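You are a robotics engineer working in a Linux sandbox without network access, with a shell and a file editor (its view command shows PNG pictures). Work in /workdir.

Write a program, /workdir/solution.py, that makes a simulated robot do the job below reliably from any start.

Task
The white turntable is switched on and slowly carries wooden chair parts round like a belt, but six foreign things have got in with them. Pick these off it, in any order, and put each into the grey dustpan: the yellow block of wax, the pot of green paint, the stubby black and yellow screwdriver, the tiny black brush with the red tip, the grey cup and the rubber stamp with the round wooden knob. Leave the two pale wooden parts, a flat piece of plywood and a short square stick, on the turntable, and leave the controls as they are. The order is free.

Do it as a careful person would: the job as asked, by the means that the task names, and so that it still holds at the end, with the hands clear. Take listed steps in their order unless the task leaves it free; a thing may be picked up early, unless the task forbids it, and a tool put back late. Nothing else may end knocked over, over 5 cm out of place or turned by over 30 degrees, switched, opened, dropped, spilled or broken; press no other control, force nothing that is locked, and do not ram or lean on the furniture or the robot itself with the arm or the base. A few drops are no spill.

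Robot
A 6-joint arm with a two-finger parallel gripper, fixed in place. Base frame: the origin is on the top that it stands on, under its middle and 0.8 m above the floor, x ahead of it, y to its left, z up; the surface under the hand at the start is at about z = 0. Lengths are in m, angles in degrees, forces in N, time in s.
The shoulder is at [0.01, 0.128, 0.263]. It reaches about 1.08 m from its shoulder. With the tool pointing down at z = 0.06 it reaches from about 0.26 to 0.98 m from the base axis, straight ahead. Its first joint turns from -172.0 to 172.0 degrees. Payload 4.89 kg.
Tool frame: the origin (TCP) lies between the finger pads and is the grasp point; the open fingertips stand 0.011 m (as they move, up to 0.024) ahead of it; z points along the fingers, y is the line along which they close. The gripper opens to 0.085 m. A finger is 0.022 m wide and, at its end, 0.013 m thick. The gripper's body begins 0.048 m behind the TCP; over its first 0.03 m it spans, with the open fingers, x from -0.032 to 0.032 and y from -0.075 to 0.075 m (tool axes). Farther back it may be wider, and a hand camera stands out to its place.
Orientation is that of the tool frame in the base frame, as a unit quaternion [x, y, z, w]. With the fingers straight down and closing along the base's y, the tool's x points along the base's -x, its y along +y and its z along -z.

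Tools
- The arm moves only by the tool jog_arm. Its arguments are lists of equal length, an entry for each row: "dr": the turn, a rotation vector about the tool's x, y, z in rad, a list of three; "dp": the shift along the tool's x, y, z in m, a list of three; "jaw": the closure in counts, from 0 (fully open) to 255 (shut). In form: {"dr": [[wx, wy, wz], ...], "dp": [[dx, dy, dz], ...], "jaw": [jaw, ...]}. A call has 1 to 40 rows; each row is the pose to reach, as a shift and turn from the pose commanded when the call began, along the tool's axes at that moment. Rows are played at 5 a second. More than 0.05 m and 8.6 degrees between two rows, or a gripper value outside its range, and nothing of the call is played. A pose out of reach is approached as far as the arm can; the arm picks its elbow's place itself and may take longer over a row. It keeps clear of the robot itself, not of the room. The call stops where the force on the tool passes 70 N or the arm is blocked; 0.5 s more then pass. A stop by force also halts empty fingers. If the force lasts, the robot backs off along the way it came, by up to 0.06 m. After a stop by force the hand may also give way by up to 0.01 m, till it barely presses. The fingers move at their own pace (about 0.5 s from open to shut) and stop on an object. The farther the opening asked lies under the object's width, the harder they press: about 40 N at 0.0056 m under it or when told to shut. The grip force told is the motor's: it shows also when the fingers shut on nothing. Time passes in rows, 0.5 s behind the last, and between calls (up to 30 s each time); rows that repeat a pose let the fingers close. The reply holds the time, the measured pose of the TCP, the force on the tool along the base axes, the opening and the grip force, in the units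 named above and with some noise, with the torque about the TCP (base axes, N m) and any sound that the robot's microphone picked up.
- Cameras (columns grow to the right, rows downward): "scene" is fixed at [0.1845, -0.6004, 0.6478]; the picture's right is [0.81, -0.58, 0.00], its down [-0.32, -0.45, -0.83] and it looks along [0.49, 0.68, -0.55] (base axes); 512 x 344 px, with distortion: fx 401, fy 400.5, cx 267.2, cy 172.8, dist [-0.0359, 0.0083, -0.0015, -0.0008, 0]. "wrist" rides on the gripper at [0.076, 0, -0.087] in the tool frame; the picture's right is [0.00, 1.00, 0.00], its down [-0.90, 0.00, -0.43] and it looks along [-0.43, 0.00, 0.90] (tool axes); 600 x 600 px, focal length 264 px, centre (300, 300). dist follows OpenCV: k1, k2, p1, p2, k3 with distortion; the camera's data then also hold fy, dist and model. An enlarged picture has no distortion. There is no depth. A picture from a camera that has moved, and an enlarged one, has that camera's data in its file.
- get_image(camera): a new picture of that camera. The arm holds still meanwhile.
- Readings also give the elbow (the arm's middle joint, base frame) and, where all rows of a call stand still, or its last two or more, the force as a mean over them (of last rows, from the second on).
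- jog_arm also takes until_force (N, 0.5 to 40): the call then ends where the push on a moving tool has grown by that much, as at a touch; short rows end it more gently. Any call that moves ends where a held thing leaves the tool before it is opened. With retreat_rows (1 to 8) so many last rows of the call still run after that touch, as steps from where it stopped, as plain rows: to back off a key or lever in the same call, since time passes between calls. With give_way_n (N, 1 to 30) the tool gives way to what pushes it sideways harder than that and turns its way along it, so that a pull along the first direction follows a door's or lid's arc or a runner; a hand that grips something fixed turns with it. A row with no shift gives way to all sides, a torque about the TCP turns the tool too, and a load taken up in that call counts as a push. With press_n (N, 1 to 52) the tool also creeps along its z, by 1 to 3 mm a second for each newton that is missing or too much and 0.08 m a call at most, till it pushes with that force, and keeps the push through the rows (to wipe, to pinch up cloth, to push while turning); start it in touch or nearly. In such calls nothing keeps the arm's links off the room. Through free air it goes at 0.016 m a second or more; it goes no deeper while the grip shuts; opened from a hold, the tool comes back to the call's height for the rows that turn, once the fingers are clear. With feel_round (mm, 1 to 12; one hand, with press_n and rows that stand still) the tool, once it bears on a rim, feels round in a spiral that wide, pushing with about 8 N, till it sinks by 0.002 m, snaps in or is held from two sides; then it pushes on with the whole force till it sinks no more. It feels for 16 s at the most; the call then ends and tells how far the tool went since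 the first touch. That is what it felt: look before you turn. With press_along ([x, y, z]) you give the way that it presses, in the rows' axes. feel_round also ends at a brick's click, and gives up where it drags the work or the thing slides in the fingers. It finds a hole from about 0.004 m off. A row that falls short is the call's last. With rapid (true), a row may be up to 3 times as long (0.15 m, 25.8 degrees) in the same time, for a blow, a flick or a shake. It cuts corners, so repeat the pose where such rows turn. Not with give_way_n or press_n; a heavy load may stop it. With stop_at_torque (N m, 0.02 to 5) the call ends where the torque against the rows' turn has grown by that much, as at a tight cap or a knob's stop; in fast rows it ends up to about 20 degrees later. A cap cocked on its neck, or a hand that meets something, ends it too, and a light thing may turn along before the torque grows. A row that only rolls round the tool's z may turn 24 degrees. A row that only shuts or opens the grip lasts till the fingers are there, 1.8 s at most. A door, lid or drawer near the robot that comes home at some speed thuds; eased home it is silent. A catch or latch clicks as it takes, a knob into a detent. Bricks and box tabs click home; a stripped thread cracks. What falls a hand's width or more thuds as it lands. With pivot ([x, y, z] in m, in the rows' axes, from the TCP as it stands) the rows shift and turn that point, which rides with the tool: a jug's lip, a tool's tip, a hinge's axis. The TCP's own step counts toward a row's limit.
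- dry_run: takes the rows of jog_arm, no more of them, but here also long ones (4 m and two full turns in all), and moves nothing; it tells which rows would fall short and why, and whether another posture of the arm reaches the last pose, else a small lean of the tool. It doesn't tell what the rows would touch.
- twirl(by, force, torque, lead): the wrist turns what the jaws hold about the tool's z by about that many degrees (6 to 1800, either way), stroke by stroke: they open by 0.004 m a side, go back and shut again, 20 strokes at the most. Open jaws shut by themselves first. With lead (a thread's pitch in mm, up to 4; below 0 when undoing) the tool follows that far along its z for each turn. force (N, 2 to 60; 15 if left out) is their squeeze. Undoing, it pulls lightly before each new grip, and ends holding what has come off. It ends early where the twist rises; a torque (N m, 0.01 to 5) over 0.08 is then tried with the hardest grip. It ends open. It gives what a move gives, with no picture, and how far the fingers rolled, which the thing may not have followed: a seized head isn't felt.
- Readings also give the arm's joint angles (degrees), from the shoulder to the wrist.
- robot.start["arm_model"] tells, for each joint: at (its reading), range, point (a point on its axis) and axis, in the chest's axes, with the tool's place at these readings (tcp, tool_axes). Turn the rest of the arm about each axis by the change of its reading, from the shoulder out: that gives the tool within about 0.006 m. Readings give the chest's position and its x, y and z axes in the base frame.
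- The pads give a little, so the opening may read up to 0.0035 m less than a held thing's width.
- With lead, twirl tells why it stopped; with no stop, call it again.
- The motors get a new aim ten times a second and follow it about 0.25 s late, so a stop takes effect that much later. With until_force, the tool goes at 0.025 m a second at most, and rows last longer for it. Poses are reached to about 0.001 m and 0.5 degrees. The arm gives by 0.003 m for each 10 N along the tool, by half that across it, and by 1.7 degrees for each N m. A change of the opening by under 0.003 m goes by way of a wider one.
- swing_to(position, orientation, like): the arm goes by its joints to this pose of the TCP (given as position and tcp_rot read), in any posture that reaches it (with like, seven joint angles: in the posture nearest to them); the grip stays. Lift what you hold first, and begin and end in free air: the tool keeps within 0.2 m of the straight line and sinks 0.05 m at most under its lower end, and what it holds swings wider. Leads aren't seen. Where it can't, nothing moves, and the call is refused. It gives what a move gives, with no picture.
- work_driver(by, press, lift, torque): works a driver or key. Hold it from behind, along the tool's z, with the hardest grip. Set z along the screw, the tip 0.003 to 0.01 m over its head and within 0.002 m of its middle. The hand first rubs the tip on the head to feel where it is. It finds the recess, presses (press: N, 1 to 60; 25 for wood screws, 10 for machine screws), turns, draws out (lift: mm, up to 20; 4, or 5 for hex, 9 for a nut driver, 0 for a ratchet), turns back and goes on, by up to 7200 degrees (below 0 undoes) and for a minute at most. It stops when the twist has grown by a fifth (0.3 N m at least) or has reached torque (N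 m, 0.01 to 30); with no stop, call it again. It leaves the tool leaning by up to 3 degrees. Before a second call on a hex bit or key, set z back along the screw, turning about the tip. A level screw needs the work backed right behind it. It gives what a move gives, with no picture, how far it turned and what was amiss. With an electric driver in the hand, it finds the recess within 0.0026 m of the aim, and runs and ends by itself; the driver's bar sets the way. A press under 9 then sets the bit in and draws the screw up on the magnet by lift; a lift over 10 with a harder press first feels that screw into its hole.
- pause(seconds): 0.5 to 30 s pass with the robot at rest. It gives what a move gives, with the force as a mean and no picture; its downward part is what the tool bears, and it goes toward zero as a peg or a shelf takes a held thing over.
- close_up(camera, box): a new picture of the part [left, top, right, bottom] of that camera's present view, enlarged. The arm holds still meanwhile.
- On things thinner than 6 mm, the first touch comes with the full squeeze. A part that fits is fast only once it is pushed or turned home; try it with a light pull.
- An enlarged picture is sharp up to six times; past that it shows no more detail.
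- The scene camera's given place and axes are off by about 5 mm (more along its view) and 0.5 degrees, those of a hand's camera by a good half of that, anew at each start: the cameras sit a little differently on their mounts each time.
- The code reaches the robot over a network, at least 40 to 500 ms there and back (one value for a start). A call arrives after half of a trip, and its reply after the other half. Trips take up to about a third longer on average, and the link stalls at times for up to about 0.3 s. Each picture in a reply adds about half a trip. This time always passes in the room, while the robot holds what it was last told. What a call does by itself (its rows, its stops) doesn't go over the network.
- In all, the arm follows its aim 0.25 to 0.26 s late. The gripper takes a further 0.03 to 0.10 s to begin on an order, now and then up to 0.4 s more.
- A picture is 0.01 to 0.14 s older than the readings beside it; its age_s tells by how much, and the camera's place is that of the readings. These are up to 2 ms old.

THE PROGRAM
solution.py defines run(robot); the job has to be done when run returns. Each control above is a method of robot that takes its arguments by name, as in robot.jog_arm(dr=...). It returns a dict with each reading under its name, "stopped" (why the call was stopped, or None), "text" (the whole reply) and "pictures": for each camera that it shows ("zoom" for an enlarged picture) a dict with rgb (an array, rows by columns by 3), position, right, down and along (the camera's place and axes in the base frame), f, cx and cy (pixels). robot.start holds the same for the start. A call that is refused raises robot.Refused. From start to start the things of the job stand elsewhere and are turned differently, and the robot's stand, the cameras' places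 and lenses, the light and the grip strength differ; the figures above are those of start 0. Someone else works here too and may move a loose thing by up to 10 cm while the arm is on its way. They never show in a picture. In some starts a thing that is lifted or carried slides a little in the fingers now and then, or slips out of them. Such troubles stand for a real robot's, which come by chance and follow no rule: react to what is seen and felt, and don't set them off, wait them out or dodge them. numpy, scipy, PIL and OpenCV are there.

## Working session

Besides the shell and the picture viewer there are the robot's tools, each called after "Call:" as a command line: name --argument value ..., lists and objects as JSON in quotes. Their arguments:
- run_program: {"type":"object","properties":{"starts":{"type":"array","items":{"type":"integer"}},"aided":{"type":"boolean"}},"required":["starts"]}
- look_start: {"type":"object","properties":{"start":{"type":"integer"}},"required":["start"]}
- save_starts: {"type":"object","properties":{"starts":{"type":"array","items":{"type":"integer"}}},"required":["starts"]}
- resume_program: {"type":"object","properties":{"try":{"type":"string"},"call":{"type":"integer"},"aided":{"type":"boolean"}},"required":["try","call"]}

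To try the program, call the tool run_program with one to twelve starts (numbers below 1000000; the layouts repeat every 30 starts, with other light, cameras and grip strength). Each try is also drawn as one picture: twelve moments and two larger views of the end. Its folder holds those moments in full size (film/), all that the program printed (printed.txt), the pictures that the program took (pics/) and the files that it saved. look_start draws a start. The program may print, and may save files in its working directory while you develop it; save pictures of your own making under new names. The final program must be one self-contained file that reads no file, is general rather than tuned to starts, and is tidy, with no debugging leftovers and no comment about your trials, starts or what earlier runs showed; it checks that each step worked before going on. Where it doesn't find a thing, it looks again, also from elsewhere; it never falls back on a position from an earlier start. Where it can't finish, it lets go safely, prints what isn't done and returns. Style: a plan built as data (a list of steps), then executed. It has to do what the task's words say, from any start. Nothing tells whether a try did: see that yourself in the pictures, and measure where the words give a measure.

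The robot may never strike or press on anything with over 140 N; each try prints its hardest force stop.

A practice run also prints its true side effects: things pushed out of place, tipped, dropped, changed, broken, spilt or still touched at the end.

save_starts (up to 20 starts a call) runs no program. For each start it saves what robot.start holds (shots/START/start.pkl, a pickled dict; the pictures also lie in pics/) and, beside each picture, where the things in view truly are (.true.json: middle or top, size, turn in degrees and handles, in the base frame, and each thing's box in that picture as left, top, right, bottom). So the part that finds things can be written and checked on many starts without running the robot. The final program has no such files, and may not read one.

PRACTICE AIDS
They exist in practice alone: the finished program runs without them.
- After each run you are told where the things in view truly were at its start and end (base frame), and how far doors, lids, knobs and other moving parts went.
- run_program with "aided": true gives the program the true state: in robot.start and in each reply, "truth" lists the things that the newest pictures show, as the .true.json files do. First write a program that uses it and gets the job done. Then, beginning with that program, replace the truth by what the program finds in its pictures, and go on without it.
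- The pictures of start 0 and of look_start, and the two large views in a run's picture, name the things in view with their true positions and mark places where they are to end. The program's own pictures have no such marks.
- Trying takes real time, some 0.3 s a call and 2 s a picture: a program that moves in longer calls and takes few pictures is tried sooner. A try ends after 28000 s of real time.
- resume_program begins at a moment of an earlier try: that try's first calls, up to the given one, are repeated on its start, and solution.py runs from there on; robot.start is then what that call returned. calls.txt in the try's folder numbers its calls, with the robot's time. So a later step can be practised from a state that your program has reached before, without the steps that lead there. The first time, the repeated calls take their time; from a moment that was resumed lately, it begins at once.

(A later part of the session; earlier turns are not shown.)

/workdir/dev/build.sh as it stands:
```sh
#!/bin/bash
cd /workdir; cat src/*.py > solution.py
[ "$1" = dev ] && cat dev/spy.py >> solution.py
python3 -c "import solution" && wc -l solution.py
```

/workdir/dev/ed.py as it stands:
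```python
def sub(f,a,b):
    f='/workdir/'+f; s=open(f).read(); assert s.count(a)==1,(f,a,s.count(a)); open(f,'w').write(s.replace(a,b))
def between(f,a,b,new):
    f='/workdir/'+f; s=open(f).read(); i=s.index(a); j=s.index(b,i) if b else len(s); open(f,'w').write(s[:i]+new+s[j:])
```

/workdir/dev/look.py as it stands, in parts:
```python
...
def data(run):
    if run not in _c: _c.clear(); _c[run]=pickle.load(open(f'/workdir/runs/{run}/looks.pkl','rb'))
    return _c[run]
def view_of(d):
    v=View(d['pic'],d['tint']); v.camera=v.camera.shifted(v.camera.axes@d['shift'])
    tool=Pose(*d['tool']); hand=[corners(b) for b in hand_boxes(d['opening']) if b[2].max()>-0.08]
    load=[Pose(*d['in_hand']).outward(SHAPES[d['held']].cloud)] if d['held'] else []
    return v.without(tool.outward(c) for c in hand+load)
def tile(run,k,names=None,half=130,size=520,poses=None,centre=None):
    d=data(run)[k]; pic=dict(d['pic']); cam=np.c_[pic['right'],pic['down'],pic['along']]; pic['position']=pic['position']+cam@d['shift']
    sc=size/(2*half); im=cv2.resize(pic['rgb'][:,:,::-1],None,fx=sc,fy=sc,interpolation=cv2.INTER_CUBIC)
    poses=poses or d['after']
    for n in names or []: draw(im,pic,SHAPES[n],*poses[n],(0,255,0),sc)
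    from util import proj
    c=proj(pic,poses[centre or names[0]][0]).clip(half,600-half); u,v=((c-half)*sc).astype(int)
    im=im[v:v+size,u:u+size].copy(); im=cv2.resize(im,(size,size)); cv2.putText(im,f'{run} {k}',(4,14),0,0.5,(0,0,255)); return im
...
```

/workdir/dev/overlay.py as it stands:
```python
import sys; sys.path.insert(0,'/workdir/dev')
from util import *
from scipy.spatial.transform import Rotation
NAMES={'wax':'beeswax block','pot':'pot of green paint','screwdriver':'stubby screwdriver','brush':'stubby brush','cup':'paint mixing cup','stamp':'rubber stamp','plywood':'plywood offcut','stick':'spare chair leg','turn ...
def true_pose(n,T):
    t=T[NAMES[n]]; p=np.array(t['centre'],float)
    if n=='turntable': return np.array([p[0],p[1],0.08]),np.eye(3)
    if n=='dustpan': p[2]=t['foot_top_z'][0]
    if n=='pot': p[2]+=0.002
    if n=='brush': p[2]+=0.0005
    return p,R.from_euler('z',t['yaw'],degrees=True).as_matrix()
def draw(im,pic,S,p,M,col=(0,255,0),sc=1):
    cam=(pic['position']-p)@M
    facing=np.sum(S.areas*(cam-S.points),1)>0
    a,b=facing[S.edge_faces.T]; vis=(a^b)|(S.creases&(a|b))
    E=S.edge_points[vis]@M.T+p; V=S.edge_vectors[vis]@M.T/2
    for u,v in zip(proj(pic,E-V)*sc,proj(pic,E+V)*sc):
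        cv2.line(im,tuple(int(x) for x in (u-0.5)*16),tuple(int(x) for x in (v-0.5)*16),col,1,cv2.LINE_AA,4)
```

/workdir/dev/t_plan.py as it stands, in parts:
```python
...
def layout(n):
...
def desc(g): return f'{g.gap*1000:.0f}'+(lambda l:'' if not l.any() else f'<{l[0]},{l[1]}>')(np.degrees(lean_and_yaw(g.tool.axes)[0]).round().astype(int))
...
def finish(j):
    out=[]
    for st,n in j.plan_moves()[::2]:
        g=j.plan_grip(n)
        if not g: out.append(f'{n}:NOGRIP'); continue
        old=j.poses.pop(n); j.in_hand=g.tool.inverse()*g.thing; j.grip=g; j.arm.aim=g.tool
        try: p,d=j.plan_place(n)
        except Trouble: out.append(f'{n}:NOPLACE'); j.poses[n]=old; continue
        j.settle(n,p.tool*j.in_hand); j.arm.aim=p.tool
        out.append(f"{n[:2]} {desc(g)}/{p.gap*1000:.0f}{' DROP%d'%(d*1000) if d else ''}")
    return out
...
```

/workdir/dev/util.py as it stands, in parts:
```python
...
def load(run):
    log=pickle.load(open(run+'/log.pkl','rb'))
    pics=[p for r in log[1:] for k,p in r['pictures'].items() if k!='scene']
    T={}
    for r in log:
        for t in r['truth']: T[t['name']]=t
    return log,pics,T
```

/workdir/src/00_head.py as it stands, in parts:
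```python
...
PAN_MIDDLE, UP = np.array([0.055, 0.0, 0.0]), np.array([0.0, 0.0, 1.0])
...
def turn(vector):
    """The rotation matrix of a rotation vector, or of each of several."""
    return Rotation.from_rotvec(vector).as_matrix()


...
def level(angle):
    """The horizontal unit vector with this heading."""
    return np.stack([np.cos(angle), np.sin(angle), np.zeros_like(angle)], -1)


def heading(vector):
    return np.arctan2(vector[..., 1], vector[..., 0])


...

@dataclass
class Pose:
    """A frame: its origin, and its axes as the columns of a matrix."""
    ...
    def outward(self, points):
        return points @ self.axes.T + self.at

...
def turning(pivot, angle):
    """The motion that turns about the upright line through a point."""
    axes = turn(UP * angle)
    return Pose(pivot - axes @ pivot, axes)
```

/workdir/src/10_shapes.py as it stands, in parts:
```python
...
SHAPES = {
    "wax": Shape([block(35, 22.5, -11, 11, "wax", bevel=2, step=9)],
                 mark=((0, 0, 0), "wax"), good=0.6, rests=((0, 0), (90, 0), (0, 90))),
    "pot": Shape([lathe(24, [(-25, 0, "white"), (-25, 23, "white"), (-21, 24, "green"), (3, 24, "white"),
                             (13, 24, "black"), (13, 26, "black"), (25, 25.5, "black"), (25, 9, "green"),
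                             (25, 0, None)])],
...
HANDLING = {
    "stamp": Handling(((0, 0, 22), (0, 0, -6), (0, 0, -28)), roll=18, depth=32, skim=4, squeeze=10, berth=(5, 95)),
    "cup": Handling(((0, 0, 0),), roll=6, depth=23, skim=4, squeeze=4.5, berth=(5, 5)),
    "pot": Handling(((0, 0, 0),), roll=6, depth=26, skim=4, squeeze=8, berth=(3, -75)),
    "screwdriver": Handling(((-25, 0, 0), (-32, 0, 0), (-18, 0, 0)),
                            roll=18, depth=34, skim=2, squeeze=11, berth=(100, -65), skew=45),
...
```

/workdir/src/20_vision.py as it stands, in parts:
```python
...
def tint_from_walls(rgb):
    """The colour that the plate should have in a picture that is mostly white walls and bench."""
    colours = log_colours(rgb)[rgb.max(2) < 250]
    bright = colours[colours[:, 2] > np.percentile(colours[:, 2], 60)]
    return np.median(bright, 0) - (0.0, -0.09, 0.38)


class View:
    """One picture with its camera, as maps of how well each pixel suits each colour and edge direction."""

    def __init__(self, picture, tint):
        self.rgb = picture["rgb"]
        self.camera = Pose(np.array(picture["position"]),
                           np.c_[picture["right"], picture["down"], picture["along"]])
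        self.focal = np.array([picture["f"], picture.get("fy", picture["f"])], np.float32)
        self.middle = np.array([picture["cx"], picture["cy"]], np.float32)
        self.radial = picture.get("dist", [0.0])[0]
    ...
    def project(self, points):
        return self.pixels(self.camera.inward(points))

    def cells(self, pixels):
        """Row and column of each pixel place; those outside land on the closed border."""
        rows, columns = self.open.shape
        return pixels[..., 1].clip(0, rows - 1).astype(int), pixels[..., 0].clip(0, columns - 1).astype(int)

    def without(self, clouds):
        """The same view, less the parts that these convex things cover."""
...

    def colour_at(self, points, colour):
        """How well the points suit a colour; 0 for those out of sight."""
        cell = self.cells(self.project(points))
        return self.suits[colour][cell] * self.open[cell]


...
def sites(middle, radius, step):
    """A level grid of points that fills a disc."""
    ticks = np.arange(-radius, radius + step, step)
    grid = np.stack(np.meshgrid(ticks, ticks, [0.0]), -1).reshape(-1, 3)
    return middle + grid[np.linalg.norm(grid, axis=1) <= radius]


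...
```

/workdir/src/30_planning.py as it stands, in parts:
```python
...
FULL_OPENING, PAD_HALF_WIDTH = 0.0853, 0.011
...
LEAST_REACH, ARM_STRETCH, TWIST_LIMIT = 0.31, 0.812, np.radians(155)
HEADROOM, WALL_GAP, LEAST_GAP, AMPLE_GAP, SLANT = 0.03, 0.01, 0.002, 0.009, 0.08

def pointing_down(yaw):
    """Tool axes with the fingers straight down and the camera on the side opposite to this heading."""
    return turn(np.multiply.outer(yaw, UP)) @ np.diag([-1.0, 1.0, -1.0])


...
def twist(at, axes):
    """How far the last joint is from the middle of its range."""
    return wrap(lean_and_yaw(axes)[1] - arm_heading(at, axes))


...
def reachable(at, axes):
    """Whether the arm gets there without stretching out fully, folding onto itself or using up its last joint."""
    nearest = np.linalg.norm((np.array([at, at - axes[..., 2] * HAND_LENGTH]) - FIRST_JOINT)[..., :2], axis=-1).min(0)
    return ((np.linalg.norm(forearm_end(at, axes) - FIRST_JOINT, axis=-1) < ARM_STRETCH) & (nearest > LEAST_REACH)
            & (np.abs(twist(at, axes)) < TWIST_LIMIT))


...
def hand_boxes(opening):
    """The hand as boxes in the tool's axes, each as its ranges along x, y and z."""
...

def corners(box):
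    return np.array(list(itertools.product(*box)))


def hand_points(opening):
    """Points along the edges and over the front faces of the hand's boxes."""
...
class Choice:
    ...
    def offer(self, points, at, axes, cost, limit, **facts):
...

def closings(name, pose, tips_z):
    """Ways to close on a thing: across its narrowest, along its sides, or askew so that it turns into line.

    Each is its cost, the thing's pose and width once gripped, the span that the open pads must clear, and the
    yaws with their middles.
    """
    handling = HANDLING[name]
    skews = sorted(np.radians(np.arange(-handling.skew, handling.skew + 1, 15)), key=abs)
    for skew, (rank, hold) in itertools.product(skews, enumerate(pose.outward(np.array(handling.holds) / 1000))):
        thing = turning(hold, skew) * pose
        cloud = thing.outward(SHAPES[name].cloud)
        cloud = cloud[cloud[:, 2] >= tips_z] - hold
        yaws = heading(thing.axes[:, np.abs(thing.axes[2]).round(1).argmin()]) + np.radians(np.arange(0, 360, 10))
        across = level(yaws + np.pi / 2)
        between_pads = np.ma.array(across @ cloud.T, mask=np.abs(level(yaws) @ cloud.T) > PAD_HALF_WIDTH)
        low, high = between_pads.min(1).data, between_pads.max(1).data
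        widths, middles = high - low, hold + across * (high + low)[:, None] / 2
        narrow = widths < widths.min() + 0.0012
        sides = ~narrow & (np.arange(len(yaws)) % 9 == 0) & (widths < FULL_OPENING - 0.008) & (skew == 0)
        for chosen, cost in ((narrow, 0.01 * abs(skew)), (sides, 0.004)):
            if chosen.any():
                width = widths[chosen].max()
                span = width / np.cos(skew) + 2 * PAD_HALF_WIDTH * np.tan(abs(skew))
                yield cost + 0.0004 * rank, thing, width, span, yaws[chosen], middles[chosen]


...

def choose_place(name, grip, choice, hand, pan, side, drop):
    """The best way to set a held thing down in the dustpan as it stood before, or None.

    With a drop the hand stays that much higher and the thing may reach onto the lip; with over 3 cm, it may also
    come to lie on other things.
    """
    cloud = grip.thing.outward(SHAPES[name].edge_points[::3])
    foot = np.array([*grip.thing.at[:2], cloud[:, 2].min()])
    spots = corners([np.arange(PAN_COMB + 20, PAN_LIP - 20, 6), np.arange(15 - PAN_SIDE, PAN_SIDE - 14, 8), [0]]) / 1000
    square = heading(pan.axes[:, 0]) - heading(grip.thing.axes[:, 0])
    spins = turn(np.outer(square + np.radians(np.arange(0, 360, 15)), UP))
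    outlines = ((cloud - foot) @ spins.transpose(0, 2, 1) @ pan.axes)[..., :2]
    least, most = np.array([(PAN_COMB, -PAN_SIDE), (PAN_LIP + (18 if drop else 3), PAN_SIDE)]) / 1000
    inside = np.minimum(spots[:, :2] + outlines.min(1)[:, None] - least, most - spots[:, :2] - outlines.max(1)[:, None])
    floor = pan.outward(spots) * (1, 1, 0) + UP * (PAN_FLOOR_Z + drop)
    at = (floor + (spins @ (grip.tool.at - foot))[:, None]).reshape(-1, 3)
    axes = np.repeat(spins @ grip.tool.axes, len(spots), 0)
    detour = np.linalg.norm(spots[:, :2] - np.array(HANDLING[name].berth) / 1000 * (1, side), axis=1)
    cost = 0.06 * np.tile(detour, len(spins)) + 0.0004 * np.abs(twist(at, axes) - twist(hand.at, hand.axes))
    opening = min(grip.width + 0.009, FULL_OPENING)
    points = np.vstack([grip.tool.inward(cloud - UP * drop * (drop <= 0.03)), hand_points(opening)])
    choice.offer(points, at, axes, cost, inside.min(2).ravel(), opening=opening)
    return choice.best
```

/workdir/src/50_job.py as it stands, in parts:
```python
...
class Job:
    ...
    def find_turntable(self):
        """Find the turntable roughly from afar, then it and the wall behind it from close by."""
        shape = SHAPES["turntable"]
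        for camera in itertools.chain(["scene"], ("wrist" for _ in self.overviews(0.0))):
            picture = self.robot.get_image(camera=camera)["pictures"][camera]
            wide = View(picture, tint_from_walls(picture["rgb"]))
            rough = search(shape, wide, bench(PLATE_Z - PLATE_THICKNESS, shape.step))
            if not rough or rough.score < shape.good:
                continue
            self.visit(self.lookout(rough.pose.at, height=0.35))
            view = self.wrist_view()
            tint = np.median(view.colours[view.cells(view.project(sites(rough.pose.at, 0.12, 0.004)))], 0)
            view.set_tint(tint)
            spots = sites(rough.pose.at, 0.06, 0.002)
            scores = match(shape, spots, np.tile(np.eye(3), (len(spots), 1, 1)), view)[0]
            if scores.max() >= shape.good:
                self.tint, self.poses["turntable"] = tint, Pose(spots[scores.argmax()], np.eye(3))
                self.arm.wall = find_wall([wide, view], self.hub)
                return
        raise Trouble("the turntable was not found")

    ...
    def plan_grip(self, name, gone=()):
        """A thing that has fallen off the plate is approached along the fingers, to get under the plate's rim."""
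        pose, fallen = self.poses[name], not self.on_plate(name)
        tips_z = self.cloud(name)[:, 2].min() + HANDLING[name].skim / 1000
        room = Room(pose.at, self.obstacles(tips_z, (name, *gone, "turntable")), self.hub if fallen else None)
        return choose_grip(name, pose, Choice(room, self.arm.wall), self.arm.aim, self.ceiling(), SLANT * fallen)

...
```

```bash
cd /workdir/dev && cat > t_tint3.py <<'E'
from t_plan import *
import os
R=[];N=[];X=[]
for n in sorted(int(x) for x in os.listdir('/workdir/shots')):
    st=pickle.load(open(f'/workdir/shots/{n}/start.pkl','rb')); pic=st['pictures']['wrist']; v=View(pic,tint_from_walls(pic['rgb']))
    tool=Pose(np.array(st['position']),Rotation.from_quat(st['tcp_rot']).as_matrix()); v=v.without(tool.outward(corners(b)) for b in hand_boxes(FULL_OPENING) if b[2].max()>-0.08)
    try: j=layout(n)
    except Exception as e: continue
    def px(p):
        c=v.cells(v.project(p)); return v.colours[c][v.open[c]>0]
    pl=px(sites(j.hub,0.12,0.004)); body=np.median(v.colours[520:590,240:360].reshape(-1,3),0)
    g=cv2.cvtColor(pic['rgb'],cv2.COLOR_RGB2GRAY).astype(np.float32); grain=np.std((g-cv2.GaussianBlur(g,(0,0),2))[520:590,240:360]); gm=np.hypot(cv2.Sobel(g,-1,1,0),cv2.Sobel(g,-1,0,1)); sharp=np.percentile(gm,99.7)/np.percentile(np.hypot(cv2.Sobel(cv2.GaussianBlur(g,(0,0),2),-1,1,0),cv2.Sobel(cv2.GaussianBlur(g,(0,0),2),-1,0,1)),99.7)
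    X.append((n,*body,grain,sharp,np.median(pl[:,2]) if len(pl)>300 else np.nan))
    if len(pl)<1200 or 'dustpan' not in j.poses: continue
    pc=px(j.poses['dustpan'].outward(corners([np.arange(0,0.11,0.01),np.arange(-0.08,0.08,0.01),[0.004]])))
    if len(pc)<60: continue
    med=np.median(pl,0); near=pl[np.abs(pl[:,:2]-med[:2]).max(1)<0.12]; dark=near[near[:,2]<np.percentile(near[:,2],25)]
    R.append((med,np.median(dark,0),body,tint_from_walls(pic['rgb']),np.median(pc,0))); N.append(n)
R=np.array(R); print(len(R)); np.set_printoptions(precision=3)
for i,n in enumerate(('median','dark','body','walls')):
    e=(R[:,4]-R[:,i]); m=np.median(e,0); print(n,'pan-ref',m,'sd',e.std(0),'max',np.abs(e-m).max(0),[N[k] for k in np.argsort(-np.abs(e-m)[:,:2].max(1))[:5]])
X=np.array(X)
for i,n in enumerate(('r/g','b/g','bright','grain','sharp','plate'),1):
    Y=X[~np.isnan(X[:,i])]; o=np.argsort(Y[:,i]); print(n,[(int(Y[k,0]),round(float(Y[k,i]),2)) for k in (*o[:3],*o[-3:])])
E
OMP_NUM_THREADS=1 python3 t_tint3.py
```

```text
13
median pan-ref [-0.011 -0.083 -0.385] sd [0.006 0.011 0.07 ] max [0.011 0.022 0.146] [209, 225, 21, 213, 220]
dark pan-ref [-0.011 -0.082 -0.003] sd [0.007 0.011 0.183] max [0.018 0.02  0.311] [13, 220, 230, 209, 225]
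body pan-ref [-0.015  0.022  0.914] sd [0.006 0.008 0.158] max [0.015 0.018 0.325] [13, 223, 252, 29, 213]
walls pan-ref [-0.01  -0.08  -0.292] sd [0.01  0.008 0.14 ] max [0.033 0.017 0.283] [21, 209, 13, 4, 225]
r/g [(204, -0.06), (247, -0.06), (256, -0.05), (11, 0.09), (14, 0.09), (200, 0.09)]
b/g [(14, 0.0), (11, 0.0), (28, 0.0), (247, 0.15), (232, 0.15), (256, 0.15)]
bright [(15, 3.53), (226, 3.54), (16, 3.59), (3, 4.18), (5, 4.22), (7, 4.26)]
grain [(220, 0.69), (228, 0.69), (206, 0.7), (5, 2.69), (19, 3.28), (11, 9.48)]
sharp [(208, 1.84), (26, 1.85), (236, 1.89), (207, 3.13), (216, 3.16), (203, 3.2)]
plate [(206, 4.78), (253, 4.8), (203, 4.89), (217, 5.28), (2, 5.3), (248, 5.43)]
```

```bash
cd /workdir/dev && OMP_NUM_THREADS=1 python3 - <<'E'
from look import *
import os
E=[]
for f in sorted(glob.glob('/workdir/runs/0[12]*/looks.pkl')):
    run=os.path.basename(os.path.dirname(f)); D=data(run)
    if len(D)<5: continue
    d=D[0]; v=view_of(d); pts=Pose(*d['tool']).outward(corners([[0.03],np.arange(-0.012,0.012,0.001),np.arange(-0.072,-0.062,0.001)]))
    px=v.project(pts); E.append(np.median(v.colours[v.cells(px)],0)-d['tint'])
print(px.min(0),px.max(0)); E=np.array(E); np.set_printoptions(precision=3); print(np.median(E,0),E.std(0),E.min(0),E.max(0))
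E
```

```text
[199.53 507.48] [391.62 593.19]
[ 0.017 -0.12  -1.4  ] [0.007 0.013 0.073] [-0.    -0.136 -1.547] [ 0.038 -0.041 -1.24 ]
```

```bash
cd /workdir/dev && python3 - <<'E'
from ed import *
sub('src/20_vision.py','''class View:
''','''def hue_from_hand(view, tool):
    """The plate's hue, told from the gripper's dark body, which glare does not bleach as it does the plate."""
    body = corners([[30], np.arange(-12, 13), np.arange(-72, -61)]) / 1000
    return view.median_colour(tool.outward(body))[:2] - (0.017, -0.12)


class View:
''')
sub('src/20_vision.py','''    def colour_at(self, points, colour):''','''    def median_colour(self, points):
        return np.median(self.colours[self.cells(self.project(points))], 0)

    def colour_at(self, points, colour):''')
sub('src/50_job.py','''            tint = np.median(view.colours[view.cells(view.project(sites(rough.pose.at, 0.12, 0.004)))], 0)
''','''            tint = view.median_colour(sites(rough.pose.at, 0.12, 0.004))
''')
sub('src/50_job.py','''                self.tint, self.poses["turntable"] = tint, Pose(spots[scores.argmax()], np.eye(3))
''','''                self.tint = np.array([*hue_from_hand(view, self.arm.pose), tint[2]])
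                self.poses["turntable"] = Pose(spots[scores.argmax()], np.eye(3))
''')
sub('src/30_planning.py','''def corners(box):
    return np.array(list(itertools.product(*box)))


''','')
sub('src/00_head.py','''@dataclass
class Pose:''','''def corners(ranges):
    """The corners of a box, or all points of a grid, from the values along each axis."""
    return np.array(list(itertools.product(*ranges)))


@dataclass
class Pose:''')

# shallower grips
between('src/30_planning.py','def closings(','def choose_place(','''def closings(name, pose):
    """Ways to close on a thing: across its narrowest, along its sides, or askew so that it turns into line;
    deep, or only round its top if that is as wide.

    Each is its cost, the height of the fingertips, the thing's pose and width once gripped, the span that the open
    pads must clear, and the yaws with their middles.
    """
    handling, heights = HANDLING[name], pose.outward(SHAPES[name].cloud)[:, 2]
    deep = max(heights.min() + handling.skim / 1000, heights.max() - handling.depth / 1000)
    skews = sorted(np.radians(np.arange(-handling.skew, handling.skew + 1, 15)), key=abs)
    for skew, (rank, hold) in itertools.product(skews, enumerate(pose.outward(np.array(handling.holds) / 1000))):
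        thing = turning(hold, skew) * pose
        cloud = thing.outward(SHAPES[name].cloud) - hold
        yaws = heading(thing.axes[:, np.abs(thing.axes[2]).round(1).argmin()]) + np.radians(np.arange(0, 360, 10))
        across = level(yaws + np.pi / 2)

        def extent(above):
            missed = (np.abs(level(yaws) @ cloud.T) > PAD_HALF_WIDTH) | (heights < above)
            return np.where(missed, 1, across @ cloud.T).min(1), np.where(missed, -1, across @ cloud.T).max(1)

        low, high = extent(deep)
        widths, middles = np.abs(high - low), hold + across * (high + low)[:, None] / 2
        narrow = (widths < widths.min() + 0.0012) & (widths < FULL_OPENING)
        sides = ~narrow & (np.arange(len(yaws)) % 9 == 0) & (widths < FULL_OPENING - 0.008) & (skew == 0)
        shallow = heights.max() - SHALLOW_GRIP
        wide_top = (np.abs(np.array(extent(shallow + 0.004)) - (low, high)).max(0) < 0.001) & (shallow > deep)
        for chosen, tips_z, cost in ((narrow, deep, 0.01 * abs(skew)), (sides, deep, 0.004),
                                     (narrow & wide_top & (skew == 0), shallow, 0.006)):
            if chosen.any():
                width = widths[chosen].max()
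                span = width / np.cos(skew) + 2 * PAD_HALF_WIDTH * np.tan(abs(skew))
                yield cost + 0.0004 * rank, tips_z, thing, width, span, yaws[chosen], middles[chosen]


def choose_grip(name, pose, choice, hand, ceiling, slant):
    """The best way to take a thing from above, or None. Upright grips near the hand's present yaw are preferred."""
    handling, heights = HANDLING[name], pose.outward(SHAPES[name].cloud)[:, 2]
    leans = np.radians([(roll, pitch, 0) for roll in np.linspace(-1, 1, 7) * handling.roll
                        for pitch in range(-48, 49, 8)])
    lean_costs = np.abs(leans) @ (0.01 + 0.0015 / np.radians(handling.roll), 0.006, 0)
    way_in = np.outer(np.arange(0, slant + 0.001, SLANT / 4), (0, 0, -1))
    for cost, tips_z, thing, width, span, yaws, middles in closings(name, pose):
        axes = np.concatenate([pointing_down(yaw) @ turn(leans) for yaw in yaws])
        contact = np.repeat(middles, len(leans), 0)
        contact[:, 2] = tips_z + min(0.015, (heights.max() - tips_z) / 2)
        shut = hand_points(width)
        at = contact + axes[..., 2] * ((tips_z - contact[:, 2] - (axes[:, 2] @ shut.T).min(1)) / axes[:, 2, 2])[:, None]
        cost = cost + np.tile(lean_costs, len(yaws)) + 0.0004 * np.abs(twist(at, axes) - twist(hand.at, hand.axes))
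        can_lift = reachable(at - axes[..., 2] * slant + UP * (ceiling - heights.min()), axes)
        for play in np.unique(np.minimum((0.011, 0.008, 0.0055, 0.0035), width + 0.001))[::-1]:
            opening = min(span + 2 * play, FULL_OPENING)
            points = (np.vstack([shut, hand_points(opening)]) + way_in[:, None]).reshape(-1, 3)
            choice.offer(points, at, axes, cost - 0.1 * play, can_lift * ((opening - span) / 2 + 0.001),
                         opening=opening, width=width, thing=thing, slant=slant)
    return choice.best


''')
sub('src/30_planning.py','HEADROOM, WALL_GAP, LEAST_GAP, AMPLE_GAP, SLANT = 0.03, 0.01, 0.002, 0.009, 0.08','HEADROOM, WALL_GAP, LEAST_GAP, AMPLE_GAP = 0.03, 0.01, 0.002, 0.009\nSLANT, SHALLOW_GRIP = 0.08, 0.012')
E
export OMP_NUM_THREADS=1; (python3 t_plan.py plain 0 > /tmp/p0.txt & python3 t_plan.py plain 1 > /tmp/p1.txt; wait); cat /tmp/p0.txt /tmp/p1.txt | cut -c1-130; grep -h "choose_grip brush" ../runs/0[12][079]*/log.txt | grep -v " w [56] " | cut -c1-110 | sort | uniq | head
```

```text
0 | st 9/9 | st 9/9 | cu 9/9 | po 9/9 | po 9/9 | sc 8/9 | wa 9/9 | wa 9/9 | br 7/9
2 | st 9/9 | st 9/9 | cu 9/9 | po 9/9 | po 9/9 | sc 8/9 | wa 9/9 | wa 9/9 | br 7/8
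4 | st 9/9 | st 9/9 | cu 9/9 | po 9/9 | po 7/9 | sc 9<0,-8>/9 | wa 9/9 | wa 9/9 | br 7/3
6 | st 9/9 | st 9/9 | cu 9/9 | po 9/9 | po 7/9 | sc 9<0,-8>/9 | wa 9/9 | wa 8/9 | br 7<-2,0>/9
8 | st 9/9 | st 9/9 | cu 9/9 | po 9/9 | po 9/9 | sc 8/9 | wa 9/9 | wa 9/9 | br 7/9
10 | st 9/9 | st 9/9 | cu 9/9 | po 9/9 | po 6/9 | sc 9<-18,0>/9 | wa 9/9 | wa 9/9 | br 7/5
12 | st 9/9 | st 9/9 | cu 9/9 | po 9/9 | po 7/9 | sc 8/9 | wa 9/4 | wa 9<3,-8>/7 | br 7/5
14 | st 9/9 | st 9/9 | cu 9/9 | po 9/9 | po 7/9 | sc 8/9 | wa 9/9 | wa 9/9 | br 7/8
16 | st 9/9 | st 9/9 | cu 9/9 | po 9/9 | po 7/9 | sc 8/9 | wa 9/9 | wa 9/9 | br 7/6
18 | st 9/9 | st 9/9 | cu 9/9 | po 9/9 | po 6/9 | sc 9<0,-8>/9 | wa 9/9 | wa 9/9 | br 7/8
20 | st 9/9 | st 9/9 | cu 9/9 | po 9/9 | po 9/9 | sc 8/9 | wa 9/9 | wa 9/9 | br 7/5
22 | st 9/9 | st 9/9 | cu 9/9 | po 9/9 | po 9/9 | sc 9<0,-8>/9 | wa 9/9 | wa 9/9 | br 7/3
24 | st 9/9 | st 9/9 | cu 9/9 | po 9/9 | po 7/9 | sc 9/9 | wa 9/9 | wa 9/9 | br 7/9
26 | st 9/9 | st 9/9 | cu 9/9 | po 9/9 | po 7/9 | sc 9<0,-8>/9 | wa 9/9 | wa 9/9 | br 7/4
28 | st 9/9 | st 9/9 | cu 9/9 | po 9/9 | po 6/9 | sc 9<0,-8>/9 | wa 9/9 | wa 9/9 | br 7/7
1 | st 9/9 | st 9/9 | cu 9/9 | po 9/9 | po 8/9 | sc 8/9 | wa 9/9 | wa 9/9 | br 7/9
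3 | st 9/9 | st 9/9 | cu 9/9 | po 9/9 | po 7/9 | sc 8/9 | wa 9/9 | wa 9/9 | br 7/9
5 | st 9/9 | st 9/9 | cu 9/9 | po 9/9 | po 7/9 | sc 9<0,-8>/9 | wa 9/9 | wa 9/9 | br 7/9
7 | st 9/9 | st 9/9 | cu 9/9 | po 9/9 | po 9/9 | sc 9<0,8>/9 | wa 9/8 | wa 9<3,0>/9 | br 7/5
9 | st 9/9 | st 9/9 | cu 9/9 | po 9/9 | po 7/9 | sc 8/9 | wa 9/9 | wa 9/9 | br 7/5
11 | st 9/9 | st 9/9 | cu 9/9 | po 9/9 | po 6/9 | sc 8/9 | wa 9/9 | wa 9/9 | br 7/4
13 | st 9/9 | st 9/9 | cu 9/9 | po 9/9 | po 8/9 | sc 9<0,8>/9 | wa 9/9 | wa 8/9 | br 7/6
15 | st 9/9 | st 9/9 | cu 9/9 | po 9/9 | po 9/9 | sc 8/9 | wa 9/9 | wa 7/9 | br 7/8
17 | st 9/9 | st 9/9 | cu 9/9 | po 9/9 | po 8/9 | sc 8/9 | wa 9/9 | wa 9/9 | br 7/7
19 | st 9/9 | st 9/9 | cu 9/9 | po 9/9 | po 7/9 | sc 9<18,-8>/9 | wa 9/9 | wa 9/9 | br 7/4
21 | st 9/9 | st 9/9 | cu 9/9 | po 9/9 | po 9<0,16>/9 | sc 8/9 | wa 9/9 | wa 9/9 | br 7/4
23 | st 9/9 | st 9/9 | cu 9/9 | po 9/9 | po 9/9 | sc 8/9 | wa 9/9 | wa 9/9 | br 7/4
25 | st 9/9 | st 9/9 | cu 9/9 | po 9/9 | po 9/9 | sc 8/9 | wa 9/9 | wa 9/9 | br 7/4
27 | st 9/9 | st 9/9 | cu 9/9 | po 9/9 | po 9/9 | sc 9<12,0>/9 | wa 9/9 | wa 9/9 | br 7/4
29 | st 9/9 | st 9/9 | cu 9/9 | po 9/9 | po 7/9 | sc 9/9 | wa 9/9 | wa 9/9 | br 7/6
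   choose_grip brush at [ 0.975 -0.054  0.101] lean [-0. -8.  0.] twist 19 w 58 open 80 gap 9.0 cpu 1.0
   choose_grip brush at [ 0.975 -0.054  0.101] lean [-0. -8.  0.] twist 19 w 58 open 80 gap 9.0 cpu 1.3
   choose_grip brush at [ 0.976 -0.054  0.101] lean [-0. -8.  0.] twist 18 w 58 open 80 gap 9.0 cpu 1.3
   choose_grip brush at [ 0.976 -0.055  0.101] lean [-0. -8.  0.] twist 18 w 58 open 80 gap 9.0 cpu 1.1
```

```bash
cd /workdir/dev && sed -i 's/plan_moves()\[::2\]/plan_moves()[::3]/' t_plan.py && python3 - <<'E'
from ed import *
between('src/30_planning.py','def closings(','def choose_grip(','''def extents(cloud, yaws):
    """Where pads that close across each of these yaws first touch a cloud, on the one side and on the other."""
    between = np.abs(level(yaws) @ cloud.T) <= PAD_HALF_WIDTH
    across = level(yaws + np.pi / 2) @ cloud.T
    return np.array([np.where(between, across, 1).min(1), np.where(between, across, -1).max(1)])


def closings(name, pose):
    """Ways to close on a thing: across its narrowest, askew so that it turns into line, along its sides, or only
    round its top.

    Each is its cost, the height of the fingertips, the thing's pose and width once gripped, the span that the open
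    pads must clear, and the yaws with their middles.
    """
    handling, heights = HANDLING[name], pose.outward(SHAPES[name].cloud)[:, 2]
    deep = max(heights.min() + handling.skim / 1000, heights.max() - handling.depth / 1000)
    shallow = heights.max() - SHALLOW_GRIP
    skews = sorted(np.radians(np.arange(-handling.skew, handling.skew + 1, 15)), key=abs)
    for skew, (rank, hold) in itertools.product(skews, enumerate(pose.outward(np.array(handling.holds) / 1000))):
        thing = turning(hold, skew) * pose
        cloud = thing.outward(SHAPES[name].cloud) - hold
        yaws = heading(thing.axes[:, np.abs(thing.axes[2]).round(1).argmin()]) + np.radians(np.arange(0, 360, 10))
        low, high = extents(cloud[heights >= deep], yaws)
        widths, middles = np.abs(high - low), hold + level(yaws + np.pi / 2) * (high + low)[:, None] / 2
        narrow = widths < min(widths.min() + 0.0012, FULL_OPENING)
        ways = [(narrow, deep, 0.01 * abs(skew))]
        if not skew:
            sides = ~narrow & (np.arange(len(yaws)) % 9 == 0) & (widths < FULL_OPENING - 0.008)
            as_wide = np.abs(extents(cloud[heights >= shallow + 0.004], yaws) - (low, high)).max(0) < 0.001
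            ways += [(sides, deep, 0.003 * widths[::9].max() / widths.min()),
                     (narrow & as_wide & (shallow > deep), shallow, 0.006)]
        for chosen, tips_z, cost in ways:
            if chosen.any():
                width = widths[chosen].max()
                span = width / np.cos(skew) + 2 * PAD_HALF_WIDTH * np.tan(abs(skew))
                yield cost + 0.0004 * rank, tips_z, thing, width, span, yaws[chosen], middles[chosen]


''')
E
export OMP_NUM_THREADS=1; (timeout 560 python3 t_plan.py board 0 > /tmp/p0.txt & python3 - <<'E'
from t_plan import *
for run,n in (('020_start99','pot'),('020_start101','cup'),('020_start98','wax'),('019_start95','stamp')):
    d=data(run)[-1]; j=layout(0); j.poses={k:Pose(*p) for k,p in d['after'].items()}; j.arm.wall=Pose(*d['wall']); t0=time.process_time(); g=j.plan_grip(n); print(run,n,g and (desc(g),g.tool.at,g.width),time.process_time()-t0)
for n in range(0,30,3): print(n,*finish(layout(n)),sep=' | ',flush=True)
E
wait); cat /tmp/p0.txt
```

```text
020_start99 pot ('4', array([ 0.68, -0.12,  0.07]), np.float64(0.052000001072883634)) 17.795852973000002
020_start101 cup None 1.526190752999998
020_start98 wax None 6.388819648999998
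019_start95 stamp ('9<-18,0>', array([ 0.73, -0.02,  0.05]), np.float64(0.023125000298023213)) 4.755823758999998
0 | st 9/9 | cu 9/9 | po 9/9 | sc 8/9 | wa 9/9 | br 7/9
3 | st 9/9 | cu 9/9 | po 9/9 | sc 8/9 | wa 9/9 | br 7/9
6 | st 9/9 | cu 9/9 | po 9/9 | sc 9<0,-8>/9 | wa 9/9 | br 7<-2,0>/9
9 | st 9/9 | cu 9/9 | po 9/9 | sc 8/9 | wa 9/9 | br 7/5
12 | st 9/9 | cu 9/9 | po 9/9 | sc 8/9 | wa 9/4 | br 7/5
15 | st 9/9 | cu 9/9 | po 9/9 | sc 8/9 | wa 9/9 | br 7/8
18 | st 9/9 | cu 9/9 | po 9/9 | sc 9<0,-8>/9 | wa 9/9 | br 7/8
21 | st 9/9 | cu 9/9 | po 9/9 | sc 8/9 | wa 9/9 | br 7/5
24 | st 9/9 | cu 9/9 | po 9/9 | sc 9/9 | wa 9/9 | br 7/9
27 | st 9/9 | cu 9/9 | po 9/9 | sc 9<12,0>/9 | wa 9/9 | br 7/4
board stamp [8 8 9 9 9 9 9 9 9 9 9 9 9 9 9 9 9 9 9 9 9 9 9 9 9]
board cup [3 6 8 9 9 9 9 9 9 9 9 9 9 9 9 9 9 9 9 9 9 9 9 9 9]
board pot [4 8 9 9 9 9 9 9 9 9 9 9 9 9 9 9 9 9 9 9 9 9 9 9 9]
board screwdriver [0 0 7 8 8 8 9 9 9 9 9 9 9 9 9 9 9 9 9 9 9 9 9 9 9]
board wax [0 3 3 3 4 6 6 8 9 9 9 9 9 9 9 9 9 9 9 9 9 9 9 9 9]
```

```bash
cd /workdir/dev && cat /tmp/p0.txt | tail -1; ./build.sh dev
```

```text
board wax [0 3 3 3 4 6 6 8 9 9 9 9 9 9 9 9 9 9 9 9 9 9 9 9 9]
1289 solution.py
```

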